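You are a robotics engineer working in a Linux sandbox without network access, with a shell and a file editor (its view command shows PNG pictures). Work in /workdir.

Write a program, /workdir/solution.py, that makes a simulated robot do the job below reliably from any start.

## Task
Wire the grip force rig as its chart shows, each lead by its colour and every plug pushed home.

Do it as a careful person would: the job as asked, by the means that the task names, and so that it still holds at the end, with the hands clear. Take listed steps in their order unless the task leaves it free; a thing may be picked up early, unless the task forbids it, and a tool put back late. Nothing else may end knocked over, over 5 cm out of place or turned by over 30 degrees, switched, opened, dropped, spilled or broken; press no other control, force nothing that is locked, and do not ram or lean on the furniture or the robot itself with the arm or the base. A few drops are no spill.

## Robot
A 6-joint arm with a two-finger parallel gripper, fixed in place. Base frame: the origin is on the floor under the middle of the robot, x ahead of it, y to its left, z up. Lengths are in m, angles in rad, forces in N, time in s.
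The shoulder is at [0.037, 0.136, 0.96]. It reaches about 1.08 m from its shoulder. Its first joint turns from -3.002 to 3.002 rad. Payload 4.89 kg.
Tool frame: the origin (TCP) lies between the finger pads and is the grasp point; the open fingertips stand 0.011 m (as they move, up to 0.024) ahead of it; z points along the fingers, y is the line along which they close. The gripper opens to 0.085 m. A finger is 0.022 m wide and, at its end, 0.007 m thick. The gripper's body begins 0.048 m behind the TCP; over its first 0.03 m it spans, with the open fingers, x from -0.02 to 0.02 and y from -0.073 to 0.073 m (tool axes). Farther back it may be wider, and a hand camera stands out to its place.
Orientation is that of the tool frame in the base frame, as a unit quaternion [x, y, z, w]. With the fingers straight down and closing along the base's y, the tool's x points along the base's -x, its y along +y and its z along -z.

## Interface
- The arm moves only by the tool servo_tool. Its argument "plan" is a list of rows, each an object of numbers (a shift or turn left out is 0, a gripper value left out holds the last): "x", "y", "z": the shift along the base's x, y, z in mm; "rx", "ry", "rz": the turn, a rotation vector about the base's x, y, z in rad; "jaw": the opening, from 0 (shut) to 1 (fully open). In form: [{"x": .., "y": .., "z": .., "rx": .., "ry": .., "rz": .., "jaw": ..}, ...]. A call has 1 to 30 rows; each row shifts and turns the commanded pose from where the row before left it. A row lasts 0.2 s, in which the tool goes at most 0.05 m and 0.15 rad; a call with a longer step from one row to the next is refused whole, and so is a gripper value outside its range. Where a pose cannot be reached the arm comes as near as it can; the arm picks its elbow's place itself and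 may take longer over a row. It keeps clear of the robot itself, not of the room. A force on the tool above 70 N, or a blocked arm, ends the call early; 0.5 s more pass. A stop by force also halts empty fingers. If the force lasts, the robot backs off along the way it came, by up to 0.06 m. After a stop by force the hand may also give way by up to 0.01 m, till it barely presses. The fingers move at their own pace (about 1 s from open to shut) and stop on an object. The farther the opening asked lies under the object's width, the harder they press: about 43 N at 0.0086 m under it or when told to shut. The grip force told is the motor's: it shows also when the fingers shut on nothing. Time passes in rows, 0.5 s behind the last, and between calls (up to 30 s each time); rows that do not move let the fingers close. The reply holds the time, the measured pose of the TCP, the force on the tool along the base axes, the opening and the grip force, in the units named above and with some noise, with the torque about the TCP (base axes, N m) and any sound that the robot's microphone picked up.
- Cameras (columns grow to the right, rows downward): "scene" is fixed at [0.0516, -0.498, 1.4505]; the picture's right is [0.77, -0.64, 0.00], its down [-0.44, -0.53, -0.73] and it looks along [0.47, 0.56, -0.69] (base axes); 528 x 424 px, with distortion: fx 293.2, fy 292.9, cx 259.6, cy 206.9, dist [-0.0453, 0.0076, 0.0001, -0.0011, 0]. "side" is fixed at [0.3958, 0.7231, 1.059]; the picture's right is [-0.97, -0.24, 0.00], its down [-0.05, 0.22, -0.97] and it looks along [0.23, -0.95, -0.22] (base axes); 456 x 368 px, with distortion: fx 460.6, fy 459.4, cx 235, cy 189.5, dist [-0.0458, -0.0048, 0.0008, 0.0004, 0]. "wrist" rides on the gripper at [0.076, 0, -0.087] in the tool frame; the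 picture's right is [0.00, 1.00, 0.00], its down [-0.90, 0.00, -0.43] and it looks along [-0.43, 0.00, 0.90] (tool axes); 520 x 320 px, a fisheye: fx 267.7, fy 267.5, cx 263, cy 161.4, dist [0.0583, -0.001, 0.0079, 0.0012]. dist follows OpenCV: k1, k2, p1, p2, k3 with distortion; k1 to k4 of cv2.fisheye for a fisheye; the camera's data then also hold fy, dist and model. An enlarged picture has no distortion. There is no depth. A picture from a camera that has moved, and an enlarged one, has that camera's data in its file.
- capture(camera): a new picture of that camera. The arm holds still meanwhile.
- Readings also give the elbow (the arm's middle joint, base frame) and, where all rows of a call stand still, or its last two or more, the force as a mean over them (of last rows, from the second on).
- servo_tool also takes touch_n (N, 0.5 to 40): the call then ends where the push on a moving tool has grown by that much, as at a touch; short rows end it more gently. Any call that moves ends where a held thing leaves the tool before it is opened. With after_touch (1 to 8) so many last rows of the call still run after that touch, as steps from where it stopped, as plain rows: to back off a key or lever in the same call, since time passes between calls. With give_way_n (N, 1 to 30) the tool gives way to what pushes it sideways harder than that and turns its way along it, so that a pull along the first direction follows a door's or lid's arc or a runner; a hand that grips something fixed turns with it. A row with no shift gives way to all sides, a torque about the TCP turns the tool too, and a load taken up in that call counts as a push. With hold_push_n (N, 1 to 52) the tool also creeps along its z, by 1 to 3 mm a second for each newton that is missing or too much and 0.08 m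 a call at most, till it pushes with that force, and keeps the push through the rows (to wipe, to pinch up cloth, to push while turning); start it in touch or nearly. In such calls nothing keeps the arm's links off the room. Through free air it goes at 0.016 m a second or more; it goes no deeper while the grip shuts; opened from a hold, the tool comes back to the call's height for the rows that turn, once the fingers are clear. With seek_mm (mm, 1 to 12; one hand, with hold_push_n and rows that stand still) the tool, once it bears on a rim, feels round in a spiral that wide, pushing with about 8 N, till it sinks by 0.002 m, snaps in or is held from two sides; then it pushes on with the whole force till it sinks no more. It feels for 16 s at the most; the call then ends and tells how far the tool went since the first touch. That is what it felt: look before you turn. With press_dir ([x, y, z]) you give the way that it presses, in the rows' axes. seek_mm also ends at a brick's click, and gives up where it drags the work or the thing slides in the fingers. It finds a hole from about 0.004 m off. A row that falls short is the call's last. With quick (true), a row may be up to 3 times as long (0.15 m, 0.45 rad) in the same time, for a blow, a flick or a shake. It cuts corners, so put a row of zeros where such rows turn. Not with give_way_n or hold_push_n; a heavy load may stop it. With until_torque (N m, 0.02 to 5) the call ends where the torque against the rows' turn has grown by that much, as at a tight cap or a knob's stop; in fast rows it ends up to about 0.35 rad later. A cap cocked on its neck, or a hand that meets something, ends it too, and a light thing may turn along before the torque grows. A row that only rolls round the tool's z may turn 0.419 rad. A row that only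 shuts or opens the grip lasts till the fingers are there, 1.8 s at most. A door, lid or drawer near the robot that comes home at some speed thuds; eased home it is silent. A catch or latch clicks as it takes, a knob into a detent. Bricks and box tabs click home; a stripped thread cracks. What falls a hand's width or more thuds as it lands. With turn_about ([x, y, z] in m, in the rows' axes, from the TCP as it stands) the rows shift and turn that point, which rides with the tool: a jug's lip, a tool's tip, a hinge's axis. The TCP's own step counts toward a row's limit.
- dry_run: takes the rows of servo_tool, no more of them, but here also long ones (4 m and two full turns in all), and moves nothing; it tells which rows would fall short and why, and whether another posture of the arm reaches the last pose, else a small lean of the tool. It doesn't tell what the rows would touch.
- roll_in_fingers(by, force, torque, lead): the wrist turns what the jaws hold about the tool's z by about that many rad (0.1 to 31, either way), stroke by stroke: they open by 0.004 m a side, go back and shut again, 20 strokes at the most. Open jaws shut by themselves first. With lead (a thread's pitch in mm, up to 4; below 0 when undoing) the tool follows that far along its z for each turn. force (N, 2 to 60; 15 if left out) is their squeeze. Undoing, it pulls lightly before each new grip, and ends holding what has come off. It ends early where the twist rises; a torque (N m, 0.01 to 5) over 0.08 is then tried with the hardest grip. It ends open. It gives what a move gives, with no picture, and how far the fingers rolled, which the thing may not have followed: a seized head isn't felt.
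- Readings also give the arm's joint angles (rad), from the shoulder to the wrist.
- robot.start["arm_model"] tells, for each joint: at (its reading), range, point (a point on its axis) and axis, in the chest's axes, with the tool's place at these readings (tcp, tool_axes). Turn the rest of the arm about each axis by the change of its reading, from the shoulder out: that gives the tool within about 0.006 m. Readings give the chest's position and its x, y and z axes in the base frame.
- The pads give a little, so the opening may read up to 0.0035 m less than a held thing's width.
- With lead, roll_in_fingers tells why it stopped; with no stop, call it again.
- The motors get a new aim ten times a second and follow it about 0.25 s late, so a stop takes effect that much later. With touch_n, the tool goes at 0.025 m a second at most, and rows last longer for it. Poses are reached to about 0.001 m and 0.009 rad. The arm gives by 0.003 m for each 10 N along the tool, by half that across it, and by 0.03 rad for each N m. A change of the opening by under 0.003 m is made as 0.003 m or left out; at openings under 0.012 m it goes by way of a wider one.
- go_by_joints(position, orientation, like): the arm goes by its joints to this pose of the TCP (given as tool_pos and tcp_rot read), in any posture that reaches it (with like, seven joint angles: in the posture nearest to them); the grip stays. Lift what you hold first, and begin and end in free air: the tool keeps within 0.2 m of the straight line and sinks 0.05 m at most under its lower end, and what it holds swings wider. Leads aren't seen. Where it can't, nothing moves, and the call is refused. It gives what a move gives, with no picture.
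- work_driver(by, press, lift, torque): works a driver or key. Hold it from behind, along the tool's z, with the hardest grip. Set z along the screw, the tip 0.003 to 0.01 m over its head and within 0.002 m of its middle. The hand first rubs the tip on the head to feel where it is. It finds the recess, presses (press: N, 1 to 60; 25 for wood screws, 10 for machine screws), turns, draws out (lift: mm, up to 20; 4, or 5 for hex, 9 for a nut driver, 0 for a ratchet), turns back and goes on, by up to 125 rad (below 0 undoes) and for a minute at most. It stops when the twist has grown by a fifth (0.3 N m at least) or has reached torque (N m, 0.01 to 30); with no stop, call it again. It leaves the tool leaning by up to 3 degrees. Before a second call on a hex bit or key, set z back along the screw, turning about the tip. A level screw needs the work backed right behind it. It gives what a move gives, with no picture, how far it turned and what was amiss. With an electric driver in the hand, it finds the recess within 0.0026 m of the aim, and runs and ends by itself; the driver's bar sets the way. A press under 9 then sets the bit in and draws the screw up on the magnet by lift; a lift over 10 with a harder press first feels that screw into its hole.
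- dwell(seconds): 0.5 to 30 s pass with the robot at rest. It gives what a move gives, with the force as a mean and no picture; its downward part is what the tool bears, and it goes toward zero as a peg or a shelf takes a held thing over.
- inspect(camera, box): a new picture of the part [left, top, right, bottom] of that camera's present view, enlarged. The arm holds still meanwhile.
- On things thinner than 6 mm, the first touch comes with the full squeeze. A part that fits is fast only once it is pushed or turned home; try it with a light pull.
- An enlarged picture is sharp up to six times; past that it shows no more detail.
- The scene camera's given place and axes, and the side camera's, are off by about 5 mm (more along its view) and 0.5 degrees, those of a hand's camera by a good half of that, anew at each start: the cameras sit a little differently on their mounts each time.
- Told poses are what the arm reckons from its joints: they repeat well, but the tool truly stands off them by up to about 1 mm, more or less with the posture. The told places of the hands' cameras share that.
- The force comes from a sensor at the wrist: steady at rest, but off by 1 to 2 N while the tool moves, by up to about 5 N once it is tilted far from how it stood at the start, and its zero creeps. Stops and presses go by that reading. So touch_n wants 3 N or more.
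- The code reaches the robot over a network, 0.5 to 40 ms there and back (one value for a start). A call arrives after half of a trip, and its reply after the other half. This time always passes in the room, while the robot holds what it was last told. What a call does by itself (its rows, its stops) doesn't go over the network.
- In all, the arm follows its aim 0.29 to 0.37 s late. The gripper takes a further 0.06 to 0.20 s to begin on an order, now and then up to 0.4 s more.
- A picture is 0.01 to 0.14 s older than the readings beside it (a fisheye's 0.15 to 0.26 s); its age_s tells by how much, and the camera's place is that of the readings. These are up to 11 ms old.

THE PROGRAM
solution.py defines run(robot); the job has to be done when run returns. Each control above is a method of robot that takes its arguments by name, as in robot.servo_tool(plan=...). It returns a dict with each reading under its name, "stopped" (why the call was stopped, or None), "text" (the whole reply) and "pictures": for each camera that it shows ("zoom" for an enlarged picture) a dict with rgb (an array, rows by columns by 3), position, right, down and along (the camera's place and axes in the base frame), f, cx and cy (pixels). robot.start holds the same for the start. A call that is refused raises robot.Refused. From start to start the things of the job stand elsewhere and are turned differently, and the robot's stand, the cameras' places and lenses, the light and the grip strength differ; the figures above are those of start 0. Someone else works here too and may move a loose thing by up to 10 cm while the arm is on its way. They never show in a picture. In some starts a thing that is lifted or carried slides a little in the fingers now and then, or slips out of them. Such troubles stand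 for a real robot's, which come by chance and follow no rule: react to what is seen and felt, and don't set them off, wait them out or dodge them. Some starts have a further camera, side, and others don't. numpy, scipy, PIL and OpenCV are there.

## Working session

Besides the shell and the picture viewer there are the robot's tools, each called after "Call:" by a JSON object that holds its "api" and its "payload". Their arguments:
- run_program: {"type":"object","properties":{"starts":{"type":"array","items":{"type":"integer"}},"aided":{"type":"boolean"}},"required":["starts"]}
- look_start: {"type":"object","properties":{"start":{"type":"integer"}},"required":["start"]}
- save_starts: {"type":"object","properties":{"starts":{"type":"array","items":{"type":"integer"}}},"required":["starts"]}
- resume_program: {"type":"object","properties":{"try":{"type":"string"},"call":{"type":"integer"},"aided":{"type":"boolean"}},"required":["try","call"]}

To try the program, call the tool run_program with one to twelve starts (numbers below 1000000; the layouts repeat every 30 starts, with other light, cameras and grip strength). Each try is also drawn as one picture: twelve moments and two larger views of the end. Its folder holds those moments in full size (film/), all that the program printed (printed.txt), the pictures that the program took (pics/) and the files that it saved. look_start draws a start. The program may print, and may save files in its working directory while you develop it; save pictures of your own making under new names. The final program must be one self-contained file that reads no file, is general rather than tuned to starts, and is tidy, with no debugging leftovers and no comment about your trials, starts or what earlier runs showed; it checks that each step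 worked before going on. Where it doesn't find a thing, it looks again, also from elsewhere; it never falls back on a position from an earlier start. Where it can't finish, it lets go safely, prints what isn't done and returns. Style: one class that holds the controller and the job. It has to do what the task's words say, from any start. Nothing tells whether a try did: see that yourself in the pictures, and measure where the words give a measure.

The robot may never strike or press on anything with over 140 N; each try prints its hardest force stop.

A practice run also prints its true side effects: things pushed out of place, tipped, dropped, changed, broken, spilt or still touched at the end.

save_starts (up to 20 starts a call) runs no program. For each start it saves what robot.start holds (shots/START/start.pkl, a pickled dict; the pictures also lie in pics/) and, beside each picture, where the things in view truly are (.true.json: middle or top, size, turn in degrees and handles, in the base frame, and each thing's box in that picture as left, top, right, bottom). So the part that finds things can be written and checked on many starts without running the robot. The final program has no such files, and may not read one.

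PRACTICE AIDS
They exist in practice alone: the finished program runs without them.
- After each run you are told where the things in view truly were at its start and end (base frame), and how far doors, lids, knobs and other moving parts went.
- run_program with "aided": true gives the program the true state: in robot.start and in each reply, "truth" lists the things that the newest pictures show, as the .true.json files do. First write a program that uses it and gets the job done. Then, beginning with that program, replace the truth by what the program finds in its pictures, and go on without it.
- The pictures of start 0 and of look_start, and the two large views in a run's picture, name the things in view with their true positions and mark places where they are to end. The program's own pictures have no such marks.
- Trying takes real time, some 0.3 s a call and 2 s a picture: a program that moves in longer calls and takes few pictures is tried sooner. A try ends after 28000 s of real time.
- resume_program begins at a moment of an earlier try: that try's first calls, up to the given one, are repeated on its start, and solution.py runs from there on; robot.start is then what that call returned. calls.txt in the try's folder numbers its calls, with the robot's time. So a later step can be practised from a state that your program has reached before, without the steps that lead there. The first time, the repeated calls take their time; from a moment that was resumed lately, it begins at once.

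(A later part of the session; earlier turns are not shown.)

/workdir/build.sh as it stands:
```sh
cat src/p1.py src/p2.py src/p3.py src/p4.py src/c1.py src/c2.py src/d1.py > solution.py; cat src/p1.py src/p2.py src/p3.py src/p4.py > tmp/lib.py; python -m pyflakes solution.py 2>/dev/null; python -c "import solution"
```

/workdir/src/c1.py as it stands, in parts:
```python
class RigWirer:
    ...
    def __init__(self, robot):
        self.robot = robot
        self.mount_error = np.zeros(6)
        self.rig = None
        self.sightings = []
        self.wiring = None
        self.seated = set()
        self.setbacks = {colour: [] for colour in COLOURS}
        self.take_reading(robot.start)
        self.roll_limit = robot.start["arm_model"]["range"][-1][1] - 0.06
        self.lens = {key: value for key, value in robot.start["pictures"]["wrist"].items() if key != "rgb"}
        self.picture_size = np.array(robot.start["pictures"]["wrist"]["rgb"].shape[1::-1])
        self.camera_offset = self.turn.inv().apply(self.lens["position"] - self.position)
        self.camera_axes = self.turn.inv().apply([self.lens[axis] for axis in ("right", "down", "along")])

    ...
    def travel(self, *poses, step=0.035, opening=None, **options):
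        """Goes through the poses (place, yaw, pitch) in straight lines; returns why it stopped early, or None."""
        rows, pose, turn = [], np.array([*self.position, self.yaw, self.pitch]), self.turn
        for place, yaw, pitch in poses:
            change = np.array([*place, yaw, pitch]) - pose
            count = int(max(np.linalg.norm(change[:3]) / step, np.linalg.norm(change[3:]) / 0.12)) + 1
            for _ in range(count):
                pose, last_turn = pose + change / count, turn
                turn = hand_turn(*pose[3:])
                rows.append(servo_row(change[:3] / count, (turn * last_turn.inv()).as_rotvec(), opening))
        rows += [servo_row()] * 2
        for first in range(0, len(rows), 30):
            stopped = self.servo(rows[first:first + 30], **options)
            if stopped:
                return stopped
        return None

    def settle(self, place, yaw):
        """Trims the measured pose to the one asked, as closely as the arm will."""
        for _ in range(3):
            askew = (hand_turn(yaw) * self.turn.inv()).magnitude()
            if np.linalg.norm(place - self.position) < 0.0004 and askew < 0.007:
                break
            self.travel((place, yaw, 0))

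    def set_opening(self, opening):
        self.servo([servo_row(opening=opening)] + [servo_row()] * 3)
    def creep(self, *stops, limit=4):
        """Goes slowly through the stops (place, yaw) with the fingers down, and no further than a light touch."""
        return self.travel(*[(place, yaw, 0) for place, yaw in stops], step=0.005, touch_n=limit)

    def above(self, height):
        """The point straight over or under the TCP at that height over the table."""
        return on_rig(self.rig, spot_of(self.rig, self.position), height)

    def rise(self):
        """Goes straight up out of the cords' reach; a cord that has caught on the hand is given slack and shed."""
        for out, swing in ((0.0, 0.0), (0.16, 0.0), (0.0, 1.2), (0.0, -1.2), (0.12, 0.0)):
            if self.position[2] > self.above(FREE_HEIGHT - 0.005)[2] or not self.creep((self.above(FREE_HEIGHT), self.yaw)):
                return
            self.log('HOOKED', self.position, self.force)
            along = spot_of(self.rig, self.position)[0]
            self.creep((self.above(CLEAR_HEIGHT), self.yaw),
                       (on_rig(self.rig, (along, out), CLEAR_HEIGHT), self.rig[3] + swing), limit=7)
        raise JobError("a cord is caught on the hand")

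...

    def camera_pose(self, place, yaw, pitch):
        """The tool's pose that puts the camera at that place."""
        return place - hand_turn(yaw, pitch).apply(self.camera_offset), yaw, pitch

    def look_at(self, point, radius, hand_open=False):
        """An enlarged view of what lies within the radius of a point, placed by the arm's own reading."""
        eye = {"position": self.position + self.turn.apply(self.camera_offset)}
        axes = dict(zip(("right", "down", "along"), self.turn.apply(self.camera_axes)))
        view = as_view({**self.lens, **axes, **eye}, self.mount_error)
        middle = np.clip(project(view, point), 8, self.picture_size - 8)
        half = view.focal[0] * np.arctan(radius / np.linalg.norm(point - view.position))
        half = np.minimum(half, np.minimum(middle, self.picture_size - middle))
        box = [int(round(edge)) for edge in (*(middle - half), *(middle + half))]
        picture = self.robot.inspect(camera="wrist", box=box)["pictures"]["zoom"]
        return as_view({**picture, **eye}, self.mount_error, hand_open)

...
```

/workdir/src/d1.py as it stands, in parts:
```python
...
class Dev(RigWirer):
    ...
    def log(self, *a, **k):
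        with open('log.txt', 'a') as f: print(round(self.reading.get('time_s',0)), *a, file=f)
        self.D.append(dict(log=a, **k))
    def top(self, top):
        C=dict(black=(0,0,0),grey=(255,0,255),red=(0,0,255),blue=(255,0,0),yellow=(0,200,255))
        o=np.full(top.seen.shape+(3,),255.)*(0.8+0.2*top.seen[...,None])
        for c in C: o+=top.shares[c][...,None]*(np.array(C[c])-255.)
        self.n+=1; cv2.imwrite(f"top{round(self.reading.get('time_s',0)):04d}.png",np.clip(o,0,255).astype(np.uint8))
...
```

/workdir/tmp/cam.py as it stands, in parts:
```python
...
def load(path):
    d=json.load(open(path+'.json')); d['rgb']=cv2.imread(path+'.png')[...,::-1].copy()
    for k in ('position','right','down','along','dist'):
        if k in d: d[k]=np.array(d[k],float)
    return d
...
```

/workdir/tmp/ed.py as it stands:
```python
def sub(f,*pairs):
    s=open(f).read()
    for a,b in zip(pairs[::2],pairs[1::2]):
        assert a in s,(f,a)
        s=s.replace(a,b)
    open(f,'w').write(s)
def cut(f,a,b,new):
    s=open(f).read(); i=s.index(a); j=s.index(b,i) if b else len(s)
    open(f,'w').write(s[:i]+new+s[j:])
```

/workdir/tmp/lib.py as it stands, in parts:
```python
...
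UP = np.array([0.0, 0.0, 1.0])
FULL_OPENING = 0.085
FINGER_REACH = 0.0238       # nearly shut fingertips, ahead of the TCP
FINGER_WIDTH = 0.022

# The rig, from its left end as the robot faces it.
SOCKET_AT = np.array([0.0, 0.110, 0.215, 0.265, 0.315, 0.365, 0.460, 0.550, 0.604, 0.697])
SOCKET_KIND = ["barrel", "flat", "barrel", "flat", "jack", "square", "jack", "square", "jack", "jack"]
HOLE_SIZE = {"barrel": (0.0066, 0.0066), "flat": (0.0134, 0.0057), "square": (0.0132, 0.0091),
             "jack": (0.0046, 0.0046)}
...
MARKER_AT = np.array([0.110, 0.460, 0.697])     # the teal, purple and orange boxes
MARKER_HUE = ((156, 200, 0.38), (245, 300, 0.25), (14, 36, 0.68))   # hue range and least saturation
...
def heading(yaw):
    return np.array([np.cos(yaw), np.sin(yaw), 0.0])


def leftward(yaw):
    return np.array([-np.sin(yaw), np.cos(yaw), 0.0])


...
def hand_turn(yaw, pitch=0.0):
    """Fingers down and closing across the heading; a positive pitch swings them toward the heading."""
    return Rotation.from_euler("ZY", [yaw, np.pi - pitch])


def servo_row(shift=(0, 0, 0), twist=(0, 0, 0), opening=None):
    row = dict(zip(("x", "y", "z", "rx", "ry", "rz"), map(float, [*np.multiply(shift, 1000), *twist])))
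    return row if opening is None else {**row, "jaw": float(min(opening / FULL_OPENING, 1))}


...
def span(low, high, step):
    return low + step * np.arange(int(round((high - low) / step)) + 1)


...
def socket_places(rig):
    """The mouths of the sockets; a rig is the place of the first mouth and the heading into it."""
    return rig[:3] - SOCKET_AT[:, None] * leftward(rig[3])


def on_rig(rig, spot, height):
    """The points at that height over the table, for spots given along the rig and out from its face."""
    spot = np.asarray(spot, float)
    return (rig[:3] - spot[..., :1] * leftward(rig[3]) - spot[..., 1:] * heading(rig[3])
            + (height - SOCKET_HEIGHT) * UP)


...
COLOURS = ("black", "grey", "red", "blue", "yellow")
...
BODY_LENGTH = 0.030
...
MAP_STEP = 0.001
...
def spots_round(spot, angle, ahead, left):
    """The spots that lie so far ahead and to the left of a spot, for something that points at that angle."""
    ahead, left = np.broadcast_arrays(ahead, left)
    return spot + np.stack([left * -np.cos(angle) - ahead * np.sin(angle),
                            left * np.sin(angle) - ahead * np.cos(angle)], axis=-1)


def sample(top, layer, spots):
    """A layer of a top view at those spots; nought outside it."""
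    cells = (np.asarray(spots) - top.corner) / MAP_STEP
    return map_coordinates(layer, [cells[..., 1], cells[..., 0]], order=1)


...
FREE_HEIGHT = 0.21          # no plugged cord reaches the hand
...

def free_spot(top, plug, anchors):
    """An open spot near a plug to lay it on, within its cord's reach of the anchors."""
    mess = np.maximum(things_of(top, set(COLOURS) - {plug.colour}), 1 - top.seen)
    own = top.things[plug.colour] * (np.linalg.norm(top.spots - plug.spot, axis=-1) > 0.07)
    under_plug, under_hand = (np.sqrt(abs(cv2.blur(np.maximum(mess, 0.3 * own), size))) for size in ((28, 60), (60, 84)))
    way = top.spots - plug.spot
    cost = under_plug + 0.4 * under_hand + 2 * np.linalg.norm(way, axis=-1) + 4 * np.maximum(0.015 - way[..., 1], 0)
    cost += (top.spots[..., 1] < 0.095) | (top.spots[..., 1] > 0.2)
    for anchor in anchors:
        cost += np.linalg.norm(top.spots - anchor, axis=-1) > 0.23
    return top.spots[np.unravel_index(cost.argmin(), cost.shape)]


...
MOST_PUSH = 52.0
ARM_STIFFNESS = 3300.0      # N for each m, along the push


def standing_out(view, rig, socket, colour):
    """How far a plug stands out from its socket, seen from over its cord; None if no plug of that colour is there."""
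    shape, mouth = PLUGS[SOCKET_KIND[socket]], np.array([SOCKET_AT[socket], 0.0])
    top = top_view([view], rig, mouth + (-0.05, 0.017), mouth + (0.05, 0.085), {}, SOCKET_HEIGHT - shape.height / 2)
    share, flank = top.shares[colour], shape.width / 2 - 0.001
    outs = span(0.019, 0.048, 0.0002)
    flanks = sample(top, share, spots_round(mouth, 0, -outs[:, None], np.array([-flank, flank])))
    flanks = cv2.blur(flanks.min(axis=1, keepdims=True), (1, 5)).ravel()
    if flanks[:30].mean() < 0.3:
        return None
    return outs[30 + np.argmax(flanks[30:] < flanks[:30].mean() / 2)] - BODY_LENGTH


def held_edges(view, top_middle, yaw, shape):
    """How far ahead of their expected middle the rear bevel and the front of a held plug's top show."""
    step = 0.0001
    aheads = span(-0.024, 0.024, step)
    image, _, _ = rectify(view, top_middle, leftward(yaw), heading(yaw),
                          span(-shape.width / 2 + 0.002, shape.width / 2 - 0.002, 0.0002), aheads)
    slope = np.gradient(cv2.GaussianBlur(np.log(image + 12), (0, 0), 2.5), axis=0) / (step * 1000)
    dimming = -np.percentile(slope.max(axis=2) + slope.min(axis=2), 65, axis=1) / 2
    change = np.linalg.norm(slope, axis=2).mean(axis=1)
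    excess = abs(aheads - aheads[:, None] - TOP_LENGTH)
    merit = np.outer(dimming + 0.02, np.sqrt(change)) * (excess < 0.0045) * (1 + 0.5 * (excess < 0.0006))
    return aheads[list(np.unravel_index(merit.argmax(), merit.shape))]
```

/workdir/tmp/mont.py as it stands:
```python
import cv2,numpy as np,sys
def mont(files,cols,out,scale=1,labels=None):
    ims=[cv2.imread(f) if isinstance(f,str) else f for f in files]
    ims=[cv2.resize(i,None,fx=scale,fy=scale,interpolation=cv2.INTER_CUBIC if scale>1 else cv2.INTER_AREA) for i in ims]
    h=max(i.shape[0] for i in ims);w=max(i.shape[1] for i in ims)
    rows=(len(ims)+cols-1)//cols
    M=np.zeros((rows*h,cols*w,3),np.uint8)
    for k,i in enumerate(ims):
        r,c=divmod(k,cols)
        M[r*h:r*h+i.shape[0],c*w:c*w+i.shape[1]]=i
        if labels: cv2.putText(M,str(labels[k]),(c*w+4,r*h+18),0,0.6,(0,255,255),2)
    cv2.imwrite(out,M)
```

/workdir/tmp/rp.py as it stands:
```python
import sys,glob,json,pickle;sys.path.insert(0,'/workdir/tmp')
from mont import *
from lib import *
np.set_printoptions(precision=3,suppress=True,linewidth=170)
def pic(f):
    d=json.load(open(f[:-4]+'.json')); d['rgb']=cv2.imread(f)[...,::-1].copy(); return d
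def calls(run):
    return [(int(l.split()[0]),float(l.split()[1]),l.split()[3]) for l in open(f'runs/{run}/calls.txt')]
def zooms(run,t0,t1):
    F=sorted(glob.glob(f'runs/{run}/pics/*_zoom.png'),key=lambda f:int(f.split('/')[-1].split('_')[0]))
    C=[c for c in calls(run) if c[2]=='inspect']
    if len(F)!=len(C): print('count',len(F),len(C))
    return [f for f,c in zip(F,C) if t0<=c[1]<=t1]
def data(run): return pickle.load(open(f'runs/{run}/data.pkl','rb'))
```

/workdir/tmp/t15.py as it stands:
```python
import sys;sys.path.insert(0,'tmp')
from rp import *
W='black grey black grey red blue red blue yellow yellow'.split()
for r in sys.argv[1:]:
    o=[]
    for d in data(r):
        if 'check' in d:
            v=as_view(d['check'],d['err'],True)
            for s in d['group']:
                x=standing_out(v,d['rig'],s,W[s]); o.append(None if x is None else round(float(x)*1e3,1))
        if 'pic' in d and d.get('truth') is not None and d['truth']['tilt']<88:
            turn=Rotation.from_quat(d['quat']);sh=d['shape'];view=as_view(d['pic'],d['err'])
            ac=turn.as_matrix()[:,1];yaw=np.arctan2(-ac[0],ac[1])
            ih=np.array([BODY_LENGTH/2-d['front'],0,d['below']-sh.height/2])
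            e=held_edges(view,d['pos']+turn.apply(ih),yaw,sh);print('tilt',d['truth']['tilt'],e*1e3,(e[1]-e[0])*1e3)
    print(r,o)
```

View /workdir/tmp/a.png

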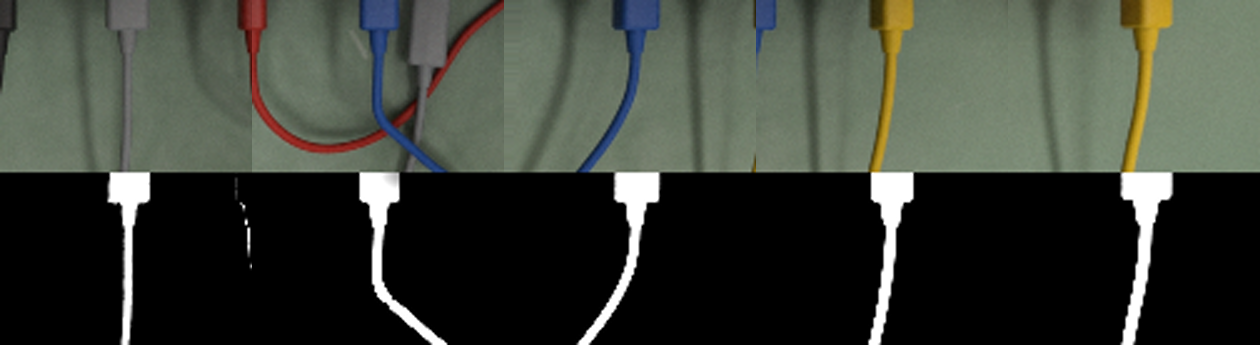

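```bash
cd /workdir && python - <<'E'
import pickle,numpy as np
np.set_printoptions(precision=4,suppress=True,linewidth=170)
for s in (0,13):
    m=pickle.load(open(f'shots/{s}/start.pkl','rb'))['arm_model']
    for k,v in m.items(): print(k,np.array(v).tolist() if not isinstance(v,str) else v)
E
tail -22 runs/013_start11/calls.txt | cut -c1-200
```

```text
at [0.16511, -0.30508, 0.0, 2.09701, 1.79123, 1.57097, 0.16528]
range [[-2.96706, 2.96706], [-1.65806, 1.95477], [0.0, 0.0], [0.03491, 2.86234], [-1.15192, 4.76475], [-2.96706, 2.96706], [-3.05433, 3.05433]]
point [[0.06, 0.0, 0.0], [0.0373, 0.1361, 0.0], [0.0373, 0.1361, 0.0], [-0.0671, -0.0141, 0.4054], [0.3102, 0.0488, 0.3194], [0.2893, 0.1741, 0.3194], [0.3879, 0.1905, 0.2193]]
axis [[0.0, 0.0, 1.0], [-0.1644, 0.9864, 0.0], [0.0, 0.0, 0.0], [-0.1644, 0.9864, 0.0], [0.1644, -0.9864, 0.0], [-0.9864, -0.1644, 0.0007], [-0.0007, -0.0003, -1.0]]
slides [False, False, False, False, False, False, False]
tcp [0.3878, 0.1904, 0.0773]
tool_axes [[-1.0, 0.0001, 0.0007], [0.0001, 1.0, -0.0003], [-0.0007, -0.0003, -1.0]]
at [-1.11073, -0.22078, 0.0, 2.08759, 1.8668, 1.57097, -1.11073]
range [[-2.96706, 2.96706], [-1.65806, 1.95477], [0.0, 0.0], [0.03491, 2.86234], [-1.15192, 4.76475], [-2.96706, 2.96706], [-3.05433, 3.05433]]
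point [[0.06, 0.0, 0.0], [0.1837, 0.0613, 0.0], [0.1837, 0.0613, 0.0], [0.0249, 0.0865, 0.4147], [0.1914, -0.2495, 0.3004], [0.3052, -0.1931, 0.3004], [0.3496, -0.2827, 0.2004]]
axis [[0.0, 0.0, 1.0], [0.896, 0.444, 0.0], [0.0, 0.0, 0.0], [0.896, 0.444, 0.0], [-0.896, -0.444, 0.0], [-0.444, 0.896, -0.0002], [-0.0001, -0.0002, -1.0]]
slides [False, False, False, False, False, False, False]
tcp [0.3496, -0.2827, 0.0583]
tool_axes [[-1.0, 0.0, 0.0001], [0.0, 1.0, -0.0002], [-0.0001, -0.0002, -1.0]]
529 952.3 s inspect
530 955.1 s servo_tool
531 955.2 s inspect
532 958.0 s servo_tool
533 958.0 s inspect
534 964.9 s servo_tool
535 966.8 s servo_tool
536 966.8 s inspect
537 971.2 s servo_tool
538 971.3 s inspect
539 973.1 s servo_tool
540 973.2 s inspect
541 975.0 s servo_tool
542 975.1 s inspect
543 977.6 s servo_tool
544 977.6 s inspect
545 979.0 s servo_tool
546 979.1 s inspect
547 980.0 s servo_tool
548 980.0 s inspect
549 980.9 s servo_tool
550 980.9 s inspect
```

```bash
cd /workdir && for r in runs/008_*; do echo -n "$r "; (cat $r/log.txt $r/printed.txt 2>/dev/null) | grep -m1 -e 'rig' -e ky | cut -c1-150; done; for r in runs/011_*; do echo -n "$r "; (cat $r/log.txt $r/printed.txt 2>/dev/null) | grep -m1 ky | cut -c1-150; done; python - <<'E'
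import json,numpy as np
for s in range(30):
    t=json.load(open(f'shots/{s}/pics/000_scene.true.json'))
    P=np.array([x['centre'] for x in t['things'] if 'plug' in x['name']])
    d=np.hypot(P[:,0]-.06,P[:,1]); print(s,P[:,0].max(),d.max().round(3),end=' | ')
E
```

```text
runs/008_start0     w.survey_rig()
runs/008_start1     w.survey_rig()
runs/008_start10     w.survey_rig()
runs/008_start11     w.survey_rig()
runs/008_start12     w.survey_rig()
runs/008_start14     w.survey_rig()
runs/008_start19     w.survey_rig()
runs/008_start27     w.survey_rig()
runs/008_start3     w.survey_rig()
runs/008_start7     w.survey_rig()
runs/011_start0 runs/011_start1 runs/011_start10 runs/011_start11 runs/011_start12 runs/011_start14 runs/011_start2 runs/011_start3 0 0.708 0.675 | 1 0.809 0.804 | 2 0.798 0.837 | 3 0.732 0.828 | 4 0.822 0.856 | 5 0.722 0.796 | 6 0.834 0.821 | 7 0.767 0.867 | 8 0.784 0.895 | 9 0.788 0.824 | 10 0.838 0.968 | 11 0.838 0.93 | 12 0.873 0.864 | 13 0.771 0.915 | 14 0.733 0.748 | 15 0.767 0.843 | 16 0.805 0.943 | 17 0.833 0.848 | 18 0.837 0.865 | 19 0.736 0.72 | 20 0.806 0.867 | 21 0.837 0.938 | 22 0.788 0.742 | 23 0.737 0.826 | 24 0.82 0.809 | 25 0.717 0.76 | 26 0.826 0.825 | 27 0.726 0.781 | 28 0.754 0.867 | 29 0.785 0.758 | 
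```

```bash
cd /workdir && head -c 400 runs/011_start10/printed.txt; ls runs/011_start10 | tr '\n' ' '; python - <<'E'
import sys;sys.path.insert(0,'tmp')
from rp import *
for f in sorted(glob.glob('runs/01[1-3]_*/data.pkl')):
    for d in pickle.load(open(f,'rb')):
        if 'rig' in d:
            m=socket_places(d['rig'])[-1]; print(f,d['rig'],m,np.hypot(m[0]-.06-.02,m[1]).round(3)); break
E
```

```text
Traceback (most recent call last):
  File "solution.py", line 963, in run
    w.find_rig(); w.read_chart(); w.feel_table()
    ~~~~~~~~~~^^
  File "solution.py", line 642, in find_rig
    if rough is not None and self.measure_rig(rough):
                             ~~~~~~~~~~~~~~~~^^^^^^^
  File "solution.py", line 655, in measure_rig
    view = self.look_at(target, 0.55 * distance)
  File "solutcalls.txt film film.png log.txt pics printed.txt solution.py runs/012_start0/data.pkl [0.763 0.216 0.779 0.001] [ 0.763 -0.481  0.779] 0.836
runs/012_start11/data.pkl [0.864 0.217 0.779 0.001] [ 0.864 -0.48   0.779] 0.92
runs/013_start0/data.pkl [0.764 0.215 0.779 0.001] [ 0.765 -0.482  0.779] 0.837
runs/013_start11/data.pkl [0.864 0.216 0.779 0.001] [ 0.865 -0.481  0.779] 0.92
```

```bash
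cd /workdir && cat > tmp/lay.py <<'E'
import sys;sys.path.insert(0,'tmp')
from rp import *
out={}
for s in range(30):
    p=pickle.load(open(f'shots/{s}/start.pkl','rb'))['pictures']['scene']; rgb=p['rgb']
    T=[t for t in json.load(open(f'shots/{s}/pics/000_scene.true.json'))['things'] if 'plug' in t['name']]
    K=np.array([[p['f'],0,p['cx']],[0,p.get('fy',p['f']),p['cy']],[0,0,1]]);D=np.array(p['dist'],float)
    A=np.array([p['right'],p['down'],p['along']]);rv=cv2.Rodrigues(A)[0];tv=-A@p['position']
    pr=lambda P:cv2.projectPoints(np.array(P,float).reshape(-1,3),rv,tv,K,D)[0][:,0]
    off=np.mean([[(t['box'][0]+t['box'][2])/2,(t['box'][1]+t['box'][3])/2] for t in T]-pr([t['centre'] for t in T]),axis=0)
    hsv=cv2.cvtColor(rgb.astype(np.float32)/255,cv2.COLOR_RGB2HSV)
    M=[((hsv[...,0]>lo)&(hsv[...,0]<hi)&(hsv[...,1]>sat*.8)&(hsv[...,2]>.08)).astype(np.float32) for lo,hi,sat in MARKER_HUE]
    X,Y=np.meshgrid(np.arange(.7,.96,.004),np.arange(.0,.35,.004));S=0
    for m,a in zip(M,MARKER_AT):
        for dy in np.linspace(-.035,.035,5):
            for dx,z in ((0,.755),(0,.78),(0,.805),(.01,.812),(.035,.812),(.055,.812)):
                u=(pr(np.stack([X+dx,Y-a+dy,X*0+z],-1))+off).astype(np.float32).reshape(*X.shape,2)
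                S=S+cv2.remap(m,u[...,0],u[...,1],cv2.INTER_LINEAR)
    S=cv2.GaussianBlur(S,(0,0),1.5);i=np.unravel_index(S.argmax(),S.shape);out[s]=(X[i],Y[i])
    print(s,f'{X[i]:.3f} {Y[i]:.3f} d={np.hypot(X[i]-.08,Y[i]-.697):.3f}',end=' | ')
pickle.dump(out,open('tmp/mark.pkl','wb'))
E
python tmp/lay.py
```

```text
0 0.772 0.216 d=0.843 | 1 0.872 0.216 d=0.927 | Traceback (most recent call last):
  File "/workdir/tmp/lay.py", line 10, in <module>
    off=np.mean([[(t['box'][0]+t['box'][2])/2,(t['box'][1]+t['box'][3])/2] for t in T]-pr([t['centre'] for t in T]),axis=0)
                   ~^^^^^^^
KeyError: 'box'
```

```bash
cd /workdir && sed -i "s/if 'plug' in t\['name'\]\]/if 'plug' in t['name'] and 'box' in t]/" tmp/lay.py && python tmp/lay.py
```

```text
0 0.772 0.216 d=0.843 | 1 0.872 0.216 d=0.927 | 2 0.816 0.212 d=0.881 | 3 0.776 0.168 d=0.874 | 4 0.872 0.260 d=0.905 | 5 0.776 0.216 d=0.846 | 6 0.868 0.164 d=0.951 | 7 0.824 0.216 d=0.886 | 8 0.824 0.172 d=0.911 | 9 0.824 0.168 d=0.913 | 10 0.868 0.124 d=0.974 | 11 0.868 0.220 d=0.921 | 12 0.920 0.260 d=0.947 | 13 0.824 0.116 d=0.944 | 14 0.776 0.224 d=0.842 | 15 0.824 0.272 d=0.857 | 16 0.872 0.168 d=0.952 | 17 0.868 0.260 d=0.901 | 18 0.872 0.272 d=0.899 | 19 0.772 0.212 d=0.845 | 20 0.872 0.172 d=0.950 | 21 0.868 0.112 d=0.981 | 22 0.820 0.224 d=0.878 | 23 0.772 0.272 d=0.812 | 24 0.868 0.212 d=0.925 | 25 0.776 0.116 d=0.907 | 26 0.868 0.212 d=0.925 | 27 0.772 0.276 d=0.810 | 28 0.820 0.164 d=0.912 | 29 0.824 0.272 d=0.857 | 
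```

```bash
cd /workdir && cat > tmp/t16.py <<'E'
import sys;sys.path.insert(0,'tmp')
from rp import *
S=[pickle.load(open(f'shots/{s}/start.pkl','rb')) for s in range(30)]
print({tuple(np.round(s['chest position'],3)) for s in S},{tuple(s['arm_model']['point'][0]) for s in S},{str(s['chest axes']) for s in S})
m=S[0]['arm_model'];P=np.array(m['point']);n=np.array(m['axis'][1])
ip=lambda v:np.linalg.norm(v-(v@n)*n)
print(ip(P[3]-P[1]),ip(P[4]-P[3]),(P[5]-P[0])@n,ip(np.array(m['tcp'])*[1,1,0]+[0,0,P[4][2]]-P[4]),P[4][2]-m['tcp'][2])
def stretch(place,yaw,pitch):
    f=hand_turn(yaw,pitch).apply(UP); w=place-0.242*f-(0.06,0,0.96)
    across=leftward(np.arctan2(w[1],w[0])-np.arcsin(.134/np.hypot(*w[:2])))
    link=np.cross(f,across)
    return np.linalg.norm(w-.134*across-.1*link/np.linalg.norm(link))
M=pickle.load(open('tmp/mark.pkl','rb'))
def need(spot,yaw,z):
    for p in np.arange(0,.9,.05):
        if stretch(np.array([*spot,z])-.019*np.sin(p)*heading(yaw),yaw,p)<.809: return round(float(p),2)
for s in range(30):
    x=.765+.05*round((M[s][0]-.77)/.05);y=.115+.05*round((M[s][1]-.117)/.05)
    T=[t for t in json.load(open(f'shots/{s}/pics/000_scene.true.json'))['things'] if 'plug' in t['name']]
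    so=[need((x-.0175,y-a),0,.798) for a in SOCKET_AT[-3:]]
    pl=[(int(t['yaw']+90),need(t['centre'][:2],np.radians(t['yaw']+90),.765)) for t in T]
    pl=[p for p in pl if p[1]!=0]
    if any(so) or pl: print(s,round(x,3),round(y,3),so,pl)
    M[s]=(x,y)
pickle.dump(M,open('tmp/rigs.pkl','wb'))
print(stretch(np.array([.865-.019,-.482,.798]),0,0))
E
python tmp/t16.py
```

```text
{(np.float64(0.0), np.float64(0.0), np.float64(0.96))} {(0.06, 0.0, 0.0)} {'[[1.0, -0.0002, 0.0], [0.0002, 1.0, 0.0], [0.0, 0.0, 1.0]]', '[[1.0, 0.0, 0.0], [0.0, 1.0, 0.0], [0.0, 0.0, 1.0]]'}
0.4250286629474873 0.3920557354888839 0.13403532 0.09982306510405893 0.24210000000000004
1 0.865 0.215 [0.0, 0.0, 0.05] []
6 0.865 0.165 [0.0, 0.0, 0.2] []
10 0.865 0.115 [0.0, 0.1, 0.35] [(-7, 0.25)]
11 0.865 0.215 [0.0, 0.0, 0.05] [(15, 0.1)]
12 0.915 0.265 [0.0, 0.0, 0.15] []
13 0.815 0.115 [0.0, 0.0, 0.15] []
16 0.865 0.165 [0.0, 0.0, 0.2] [(14, 0.2)]
20 0.865 0.165 [0.0, 0.0, 0.2] []
21 0.865 0.115 [0.0, 0.1, 0.35] [(18, 0.15)]
24 0.865 0.215 [0.0, 0.0, 0.05] []
26 0.865 0.215 [0.0, 0.0, 0.05] []
0.8161604947439401
```

```bash
cd /workdir && python - <<'E'
import sys;sys.path.insert(0,'tmp')
from ed import *
sub('src/p1.py','''FINGER_WIDTH = 0.022
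''','''FINGER_WIDTH = 0.022
PAD_REACH = 0.019           # where the pads bear on a plug, ahead of the TCP
ARM_ROOT = np.array([0.06, 0.0, 0.96])      # on the first joint's axis, level with the shoulder
ARM_LENGTH = 0.817          # upper arm and forearm
WRIST_LINKS = (0.134, 0.1, 0.242)           # out of the arm's plane, on to the tool's axis, on to the TCP
''','''def servo_row(''','''def reach_to_spare(place, yaw, pitch):
    """How much further the arm could be stretched when the tool has that pose."""
    aside, link, tool = WRIST_LINKS
    fingers = hand_turn(yaw, pitch).apply(UP)
    wrist = place - tool * fingers - ARM_ROOT
    across = leftward(np.arctan2(wrist[1], wrist[0]) - np.arcsin(min(aside / np.hypot(*wrist[:2]), 1)))
    outward = np.cross(fingers, across)
    return ARM_LENGTH - np.linalg.norm(wrist - aside * across - link * outward / np.linalg.norm(outward))


def within_reach(place, yaw, pitch):
    """The pose, drawn in toward the robot as far as the arm needs."""
    for share in np.linspace(1, 0.5, 250):
        nearer = place * np.array([share, share, 1])
        if reach_to_spare(nearer, yaw, pitch) > 0.002:
            break
    return np.array([*nearer, yaw, pitch])


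def tcp_for(point, yaw, lean):
    """The TCP's place when the pads are over a point and the lowest corner of the fingers is level with it."""
    return (point + (FINGER_REACH * np.cos(lean) + FINGER_WIDTH / 2 * np.sin(lean)) * UP
            - PAD_REACH * np.sin(lean) * heading(yaw))


def least_lean(*stops):
    """The least pitch of the hand with which the fingers reach all these (point, yaw); None if none will do."""
    for lean in span(0, 0.5, 0.05):
        if all(reach_to_spare(tcp_for(point, yaw, lean), yaw, lean) > 0.008 for point, yaw in stops):
            return lean
    return None


def servo_row(''')
cut('src/p4.py','''    share, flank = top''','def held_edges','''    outs = span(0.019, 0.048, 0.0002)
    across = span(-shape.width / 2 - 0.003, shape.width / 2 + 0.003, MAP_STEP)
    widths = MAP_STEP * sample(top, top.shares[colour], spots_round(mouth, 0, -outs[:, None], across)).sum(axis=1)
    body = np.median(widths[:30])
    if body < 0.4 * shape.width:
        return None
    return outs[30 + np.argmax(widths[30:] < 0.75 * body)] - BODY_LENGTH


''')
sub('src/p3.py','''def free_spot(top, plug, anchors):
    """An open spot near a plug to lay it on, within its cord's reach of the anchors."""''','''def free_spot(top, plug, tethers):
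    """An open spot near a plug to lay it on, within the reach of each tether (spot, length)."""''',
'''    for anchor in anchors:
        cost += np.linalg.norm(top.spots - anchor, axis=-1) > 0.23''','''    for anchor, length in tethers:
        cost += np.linalg.norm(top.spots - anchor, axis=-1) > length''')
open('src/p3.py','a').write('''

def under_loop(plug, sockets):
    """Whether a lead that hangs between those sockets would pass over or round this loose plug."""
    return SOCKET_AT[sockets[0]] - 0.02 < plug.spot[0] < SOCKET_AT[sockets[1]] + 0.02 and plug.spot[1] < 0.16
''')
sub('src/p4.py','''ARM_STIFFNESS = 3300.0      # N for each m, along the push
''','''ARM_STIFFNESS = 3300.0      # N for each m, along the push
MOST_GOES = 45
SURVEY_SHIFTS = ((0.0, 0.0), (0.1, -0.06), (-0.1, -0.06), (0.15, 0.05), (-0.15, 0.05))
''')
f='src/c1.py'
sub(f,'JobError','RuntimeError',
'''        self.seated = set()
        self.setbacks = {colour: [] for colour in COLOURS}
''','''        self.seated = {}
        self.lean = 0.0
        self.setbacks = {colour: [] for colour in COLOURS}
        self.phantoms = []
''','''        for place, yaw, pitch in poses:
            change = np.array([*place, yaw, pitch]) - pose
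''','''        for goal in poses:
            change = within_reach(*goal) - pose
''','''(hand_turn(yaw) * self''','''(hand_turn(yaw, self.lean) * self''','''            self.travel((place, yaw, 0))

    def set_''','''            self.travel((place, yaw, self.lean))

    def set_''',
'''(place, yaw) with the fingers down, and no further than a light touch."""
        return self.travel(*[(place, yaw, 0) for''','''(place, yaw), and no further than a light touch."""
        return self.travel(*[(place, yaw, self.lean) for''',
'''            if self.position[2] > self.above(FREE_HEIGHT - 0.005)[2] or not self.creep((self.above(FREE_HEIGHT), self.yaw)):
                return
            self.log('HOOKED', self.position, self.force)
''','''            if not self.creep((self.above(FREE_HEIGHT), self.yaw)):
                return
''')
cut(f,'    def camera_pose','    def look_at','''    def place_camera(self, eye, yaw, pitch):
        """Opens the hand and takes the camera to that place; the hand is turned aside where the arm is too short."""
        for swing in sorted(span(-2.4, 2.4, 0.2), key=abs):
            place = eye - hand_turn(yaw + swing, pitch).apply(self.camera_offset)
            if pitch > 0 or (reach_to_spare(place, yaw + swing, pitch) > 0.003 and abs(yaw + swing) < 2.6 + (not swing)):
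                break
        self.travel((place, yaw + swing, pitch), opening=FULL_OPENING)

''')
E
python - <<'E'
import sys;sys.path.insert(0,'/workdir/tmp')
import os;os.system('cd /workdir;cat src/p1.py src/p2.py src/p3.py src/p4.py > tmp/lib.py')
from rp import *
off=np.array([.076,0,-.087])
rig=np.array([.865,.115,.779,0])
for name,eye,p in (('survey',on_rig(rig,(.65,.18),.42),-.08),('survey+',on_rig(rig,(.75,.12),.42),-.08),('close',on_rig(rig,(.72,.06),.215),-.12),('check',on_rig(rig,(.697,.09),.24),0)):
    print(name,[int(1e3*reach_to_spare(eye-hand_turn(y,p).apply(off),y,p)) for y in np.arange(-3,3.1,.5)])
E
cd /workdir; python tmp/t15.py 013_start0 013_start11 | grep start
```

```text
survey [76, 37, -3, -37, -56, -58, -40, -8, 31, 71, 99, 107, 92]
survey+ [-27, -67, -108, -142, -161, -161, -142, -108, -66, -27, 0, 5, -10]
close [17, -26, -73, -113, -136, -139, -120, -84, -38, 6, 39, 50, 35]
check [35, 1, -35, -66, -85, -87, -73, -44, -8, 27, 52, 61, 49]
013_start0 [-2.0, -1.6, -1.8, -1.6, -1.2, -1.4, -1.4, -0.6, -0.6, -0.6]
013_start11 [-1.8, None, -1.6, -1.4, -1.4, -1.4, -0.4, -1.4, -1.2, -2.2]
```

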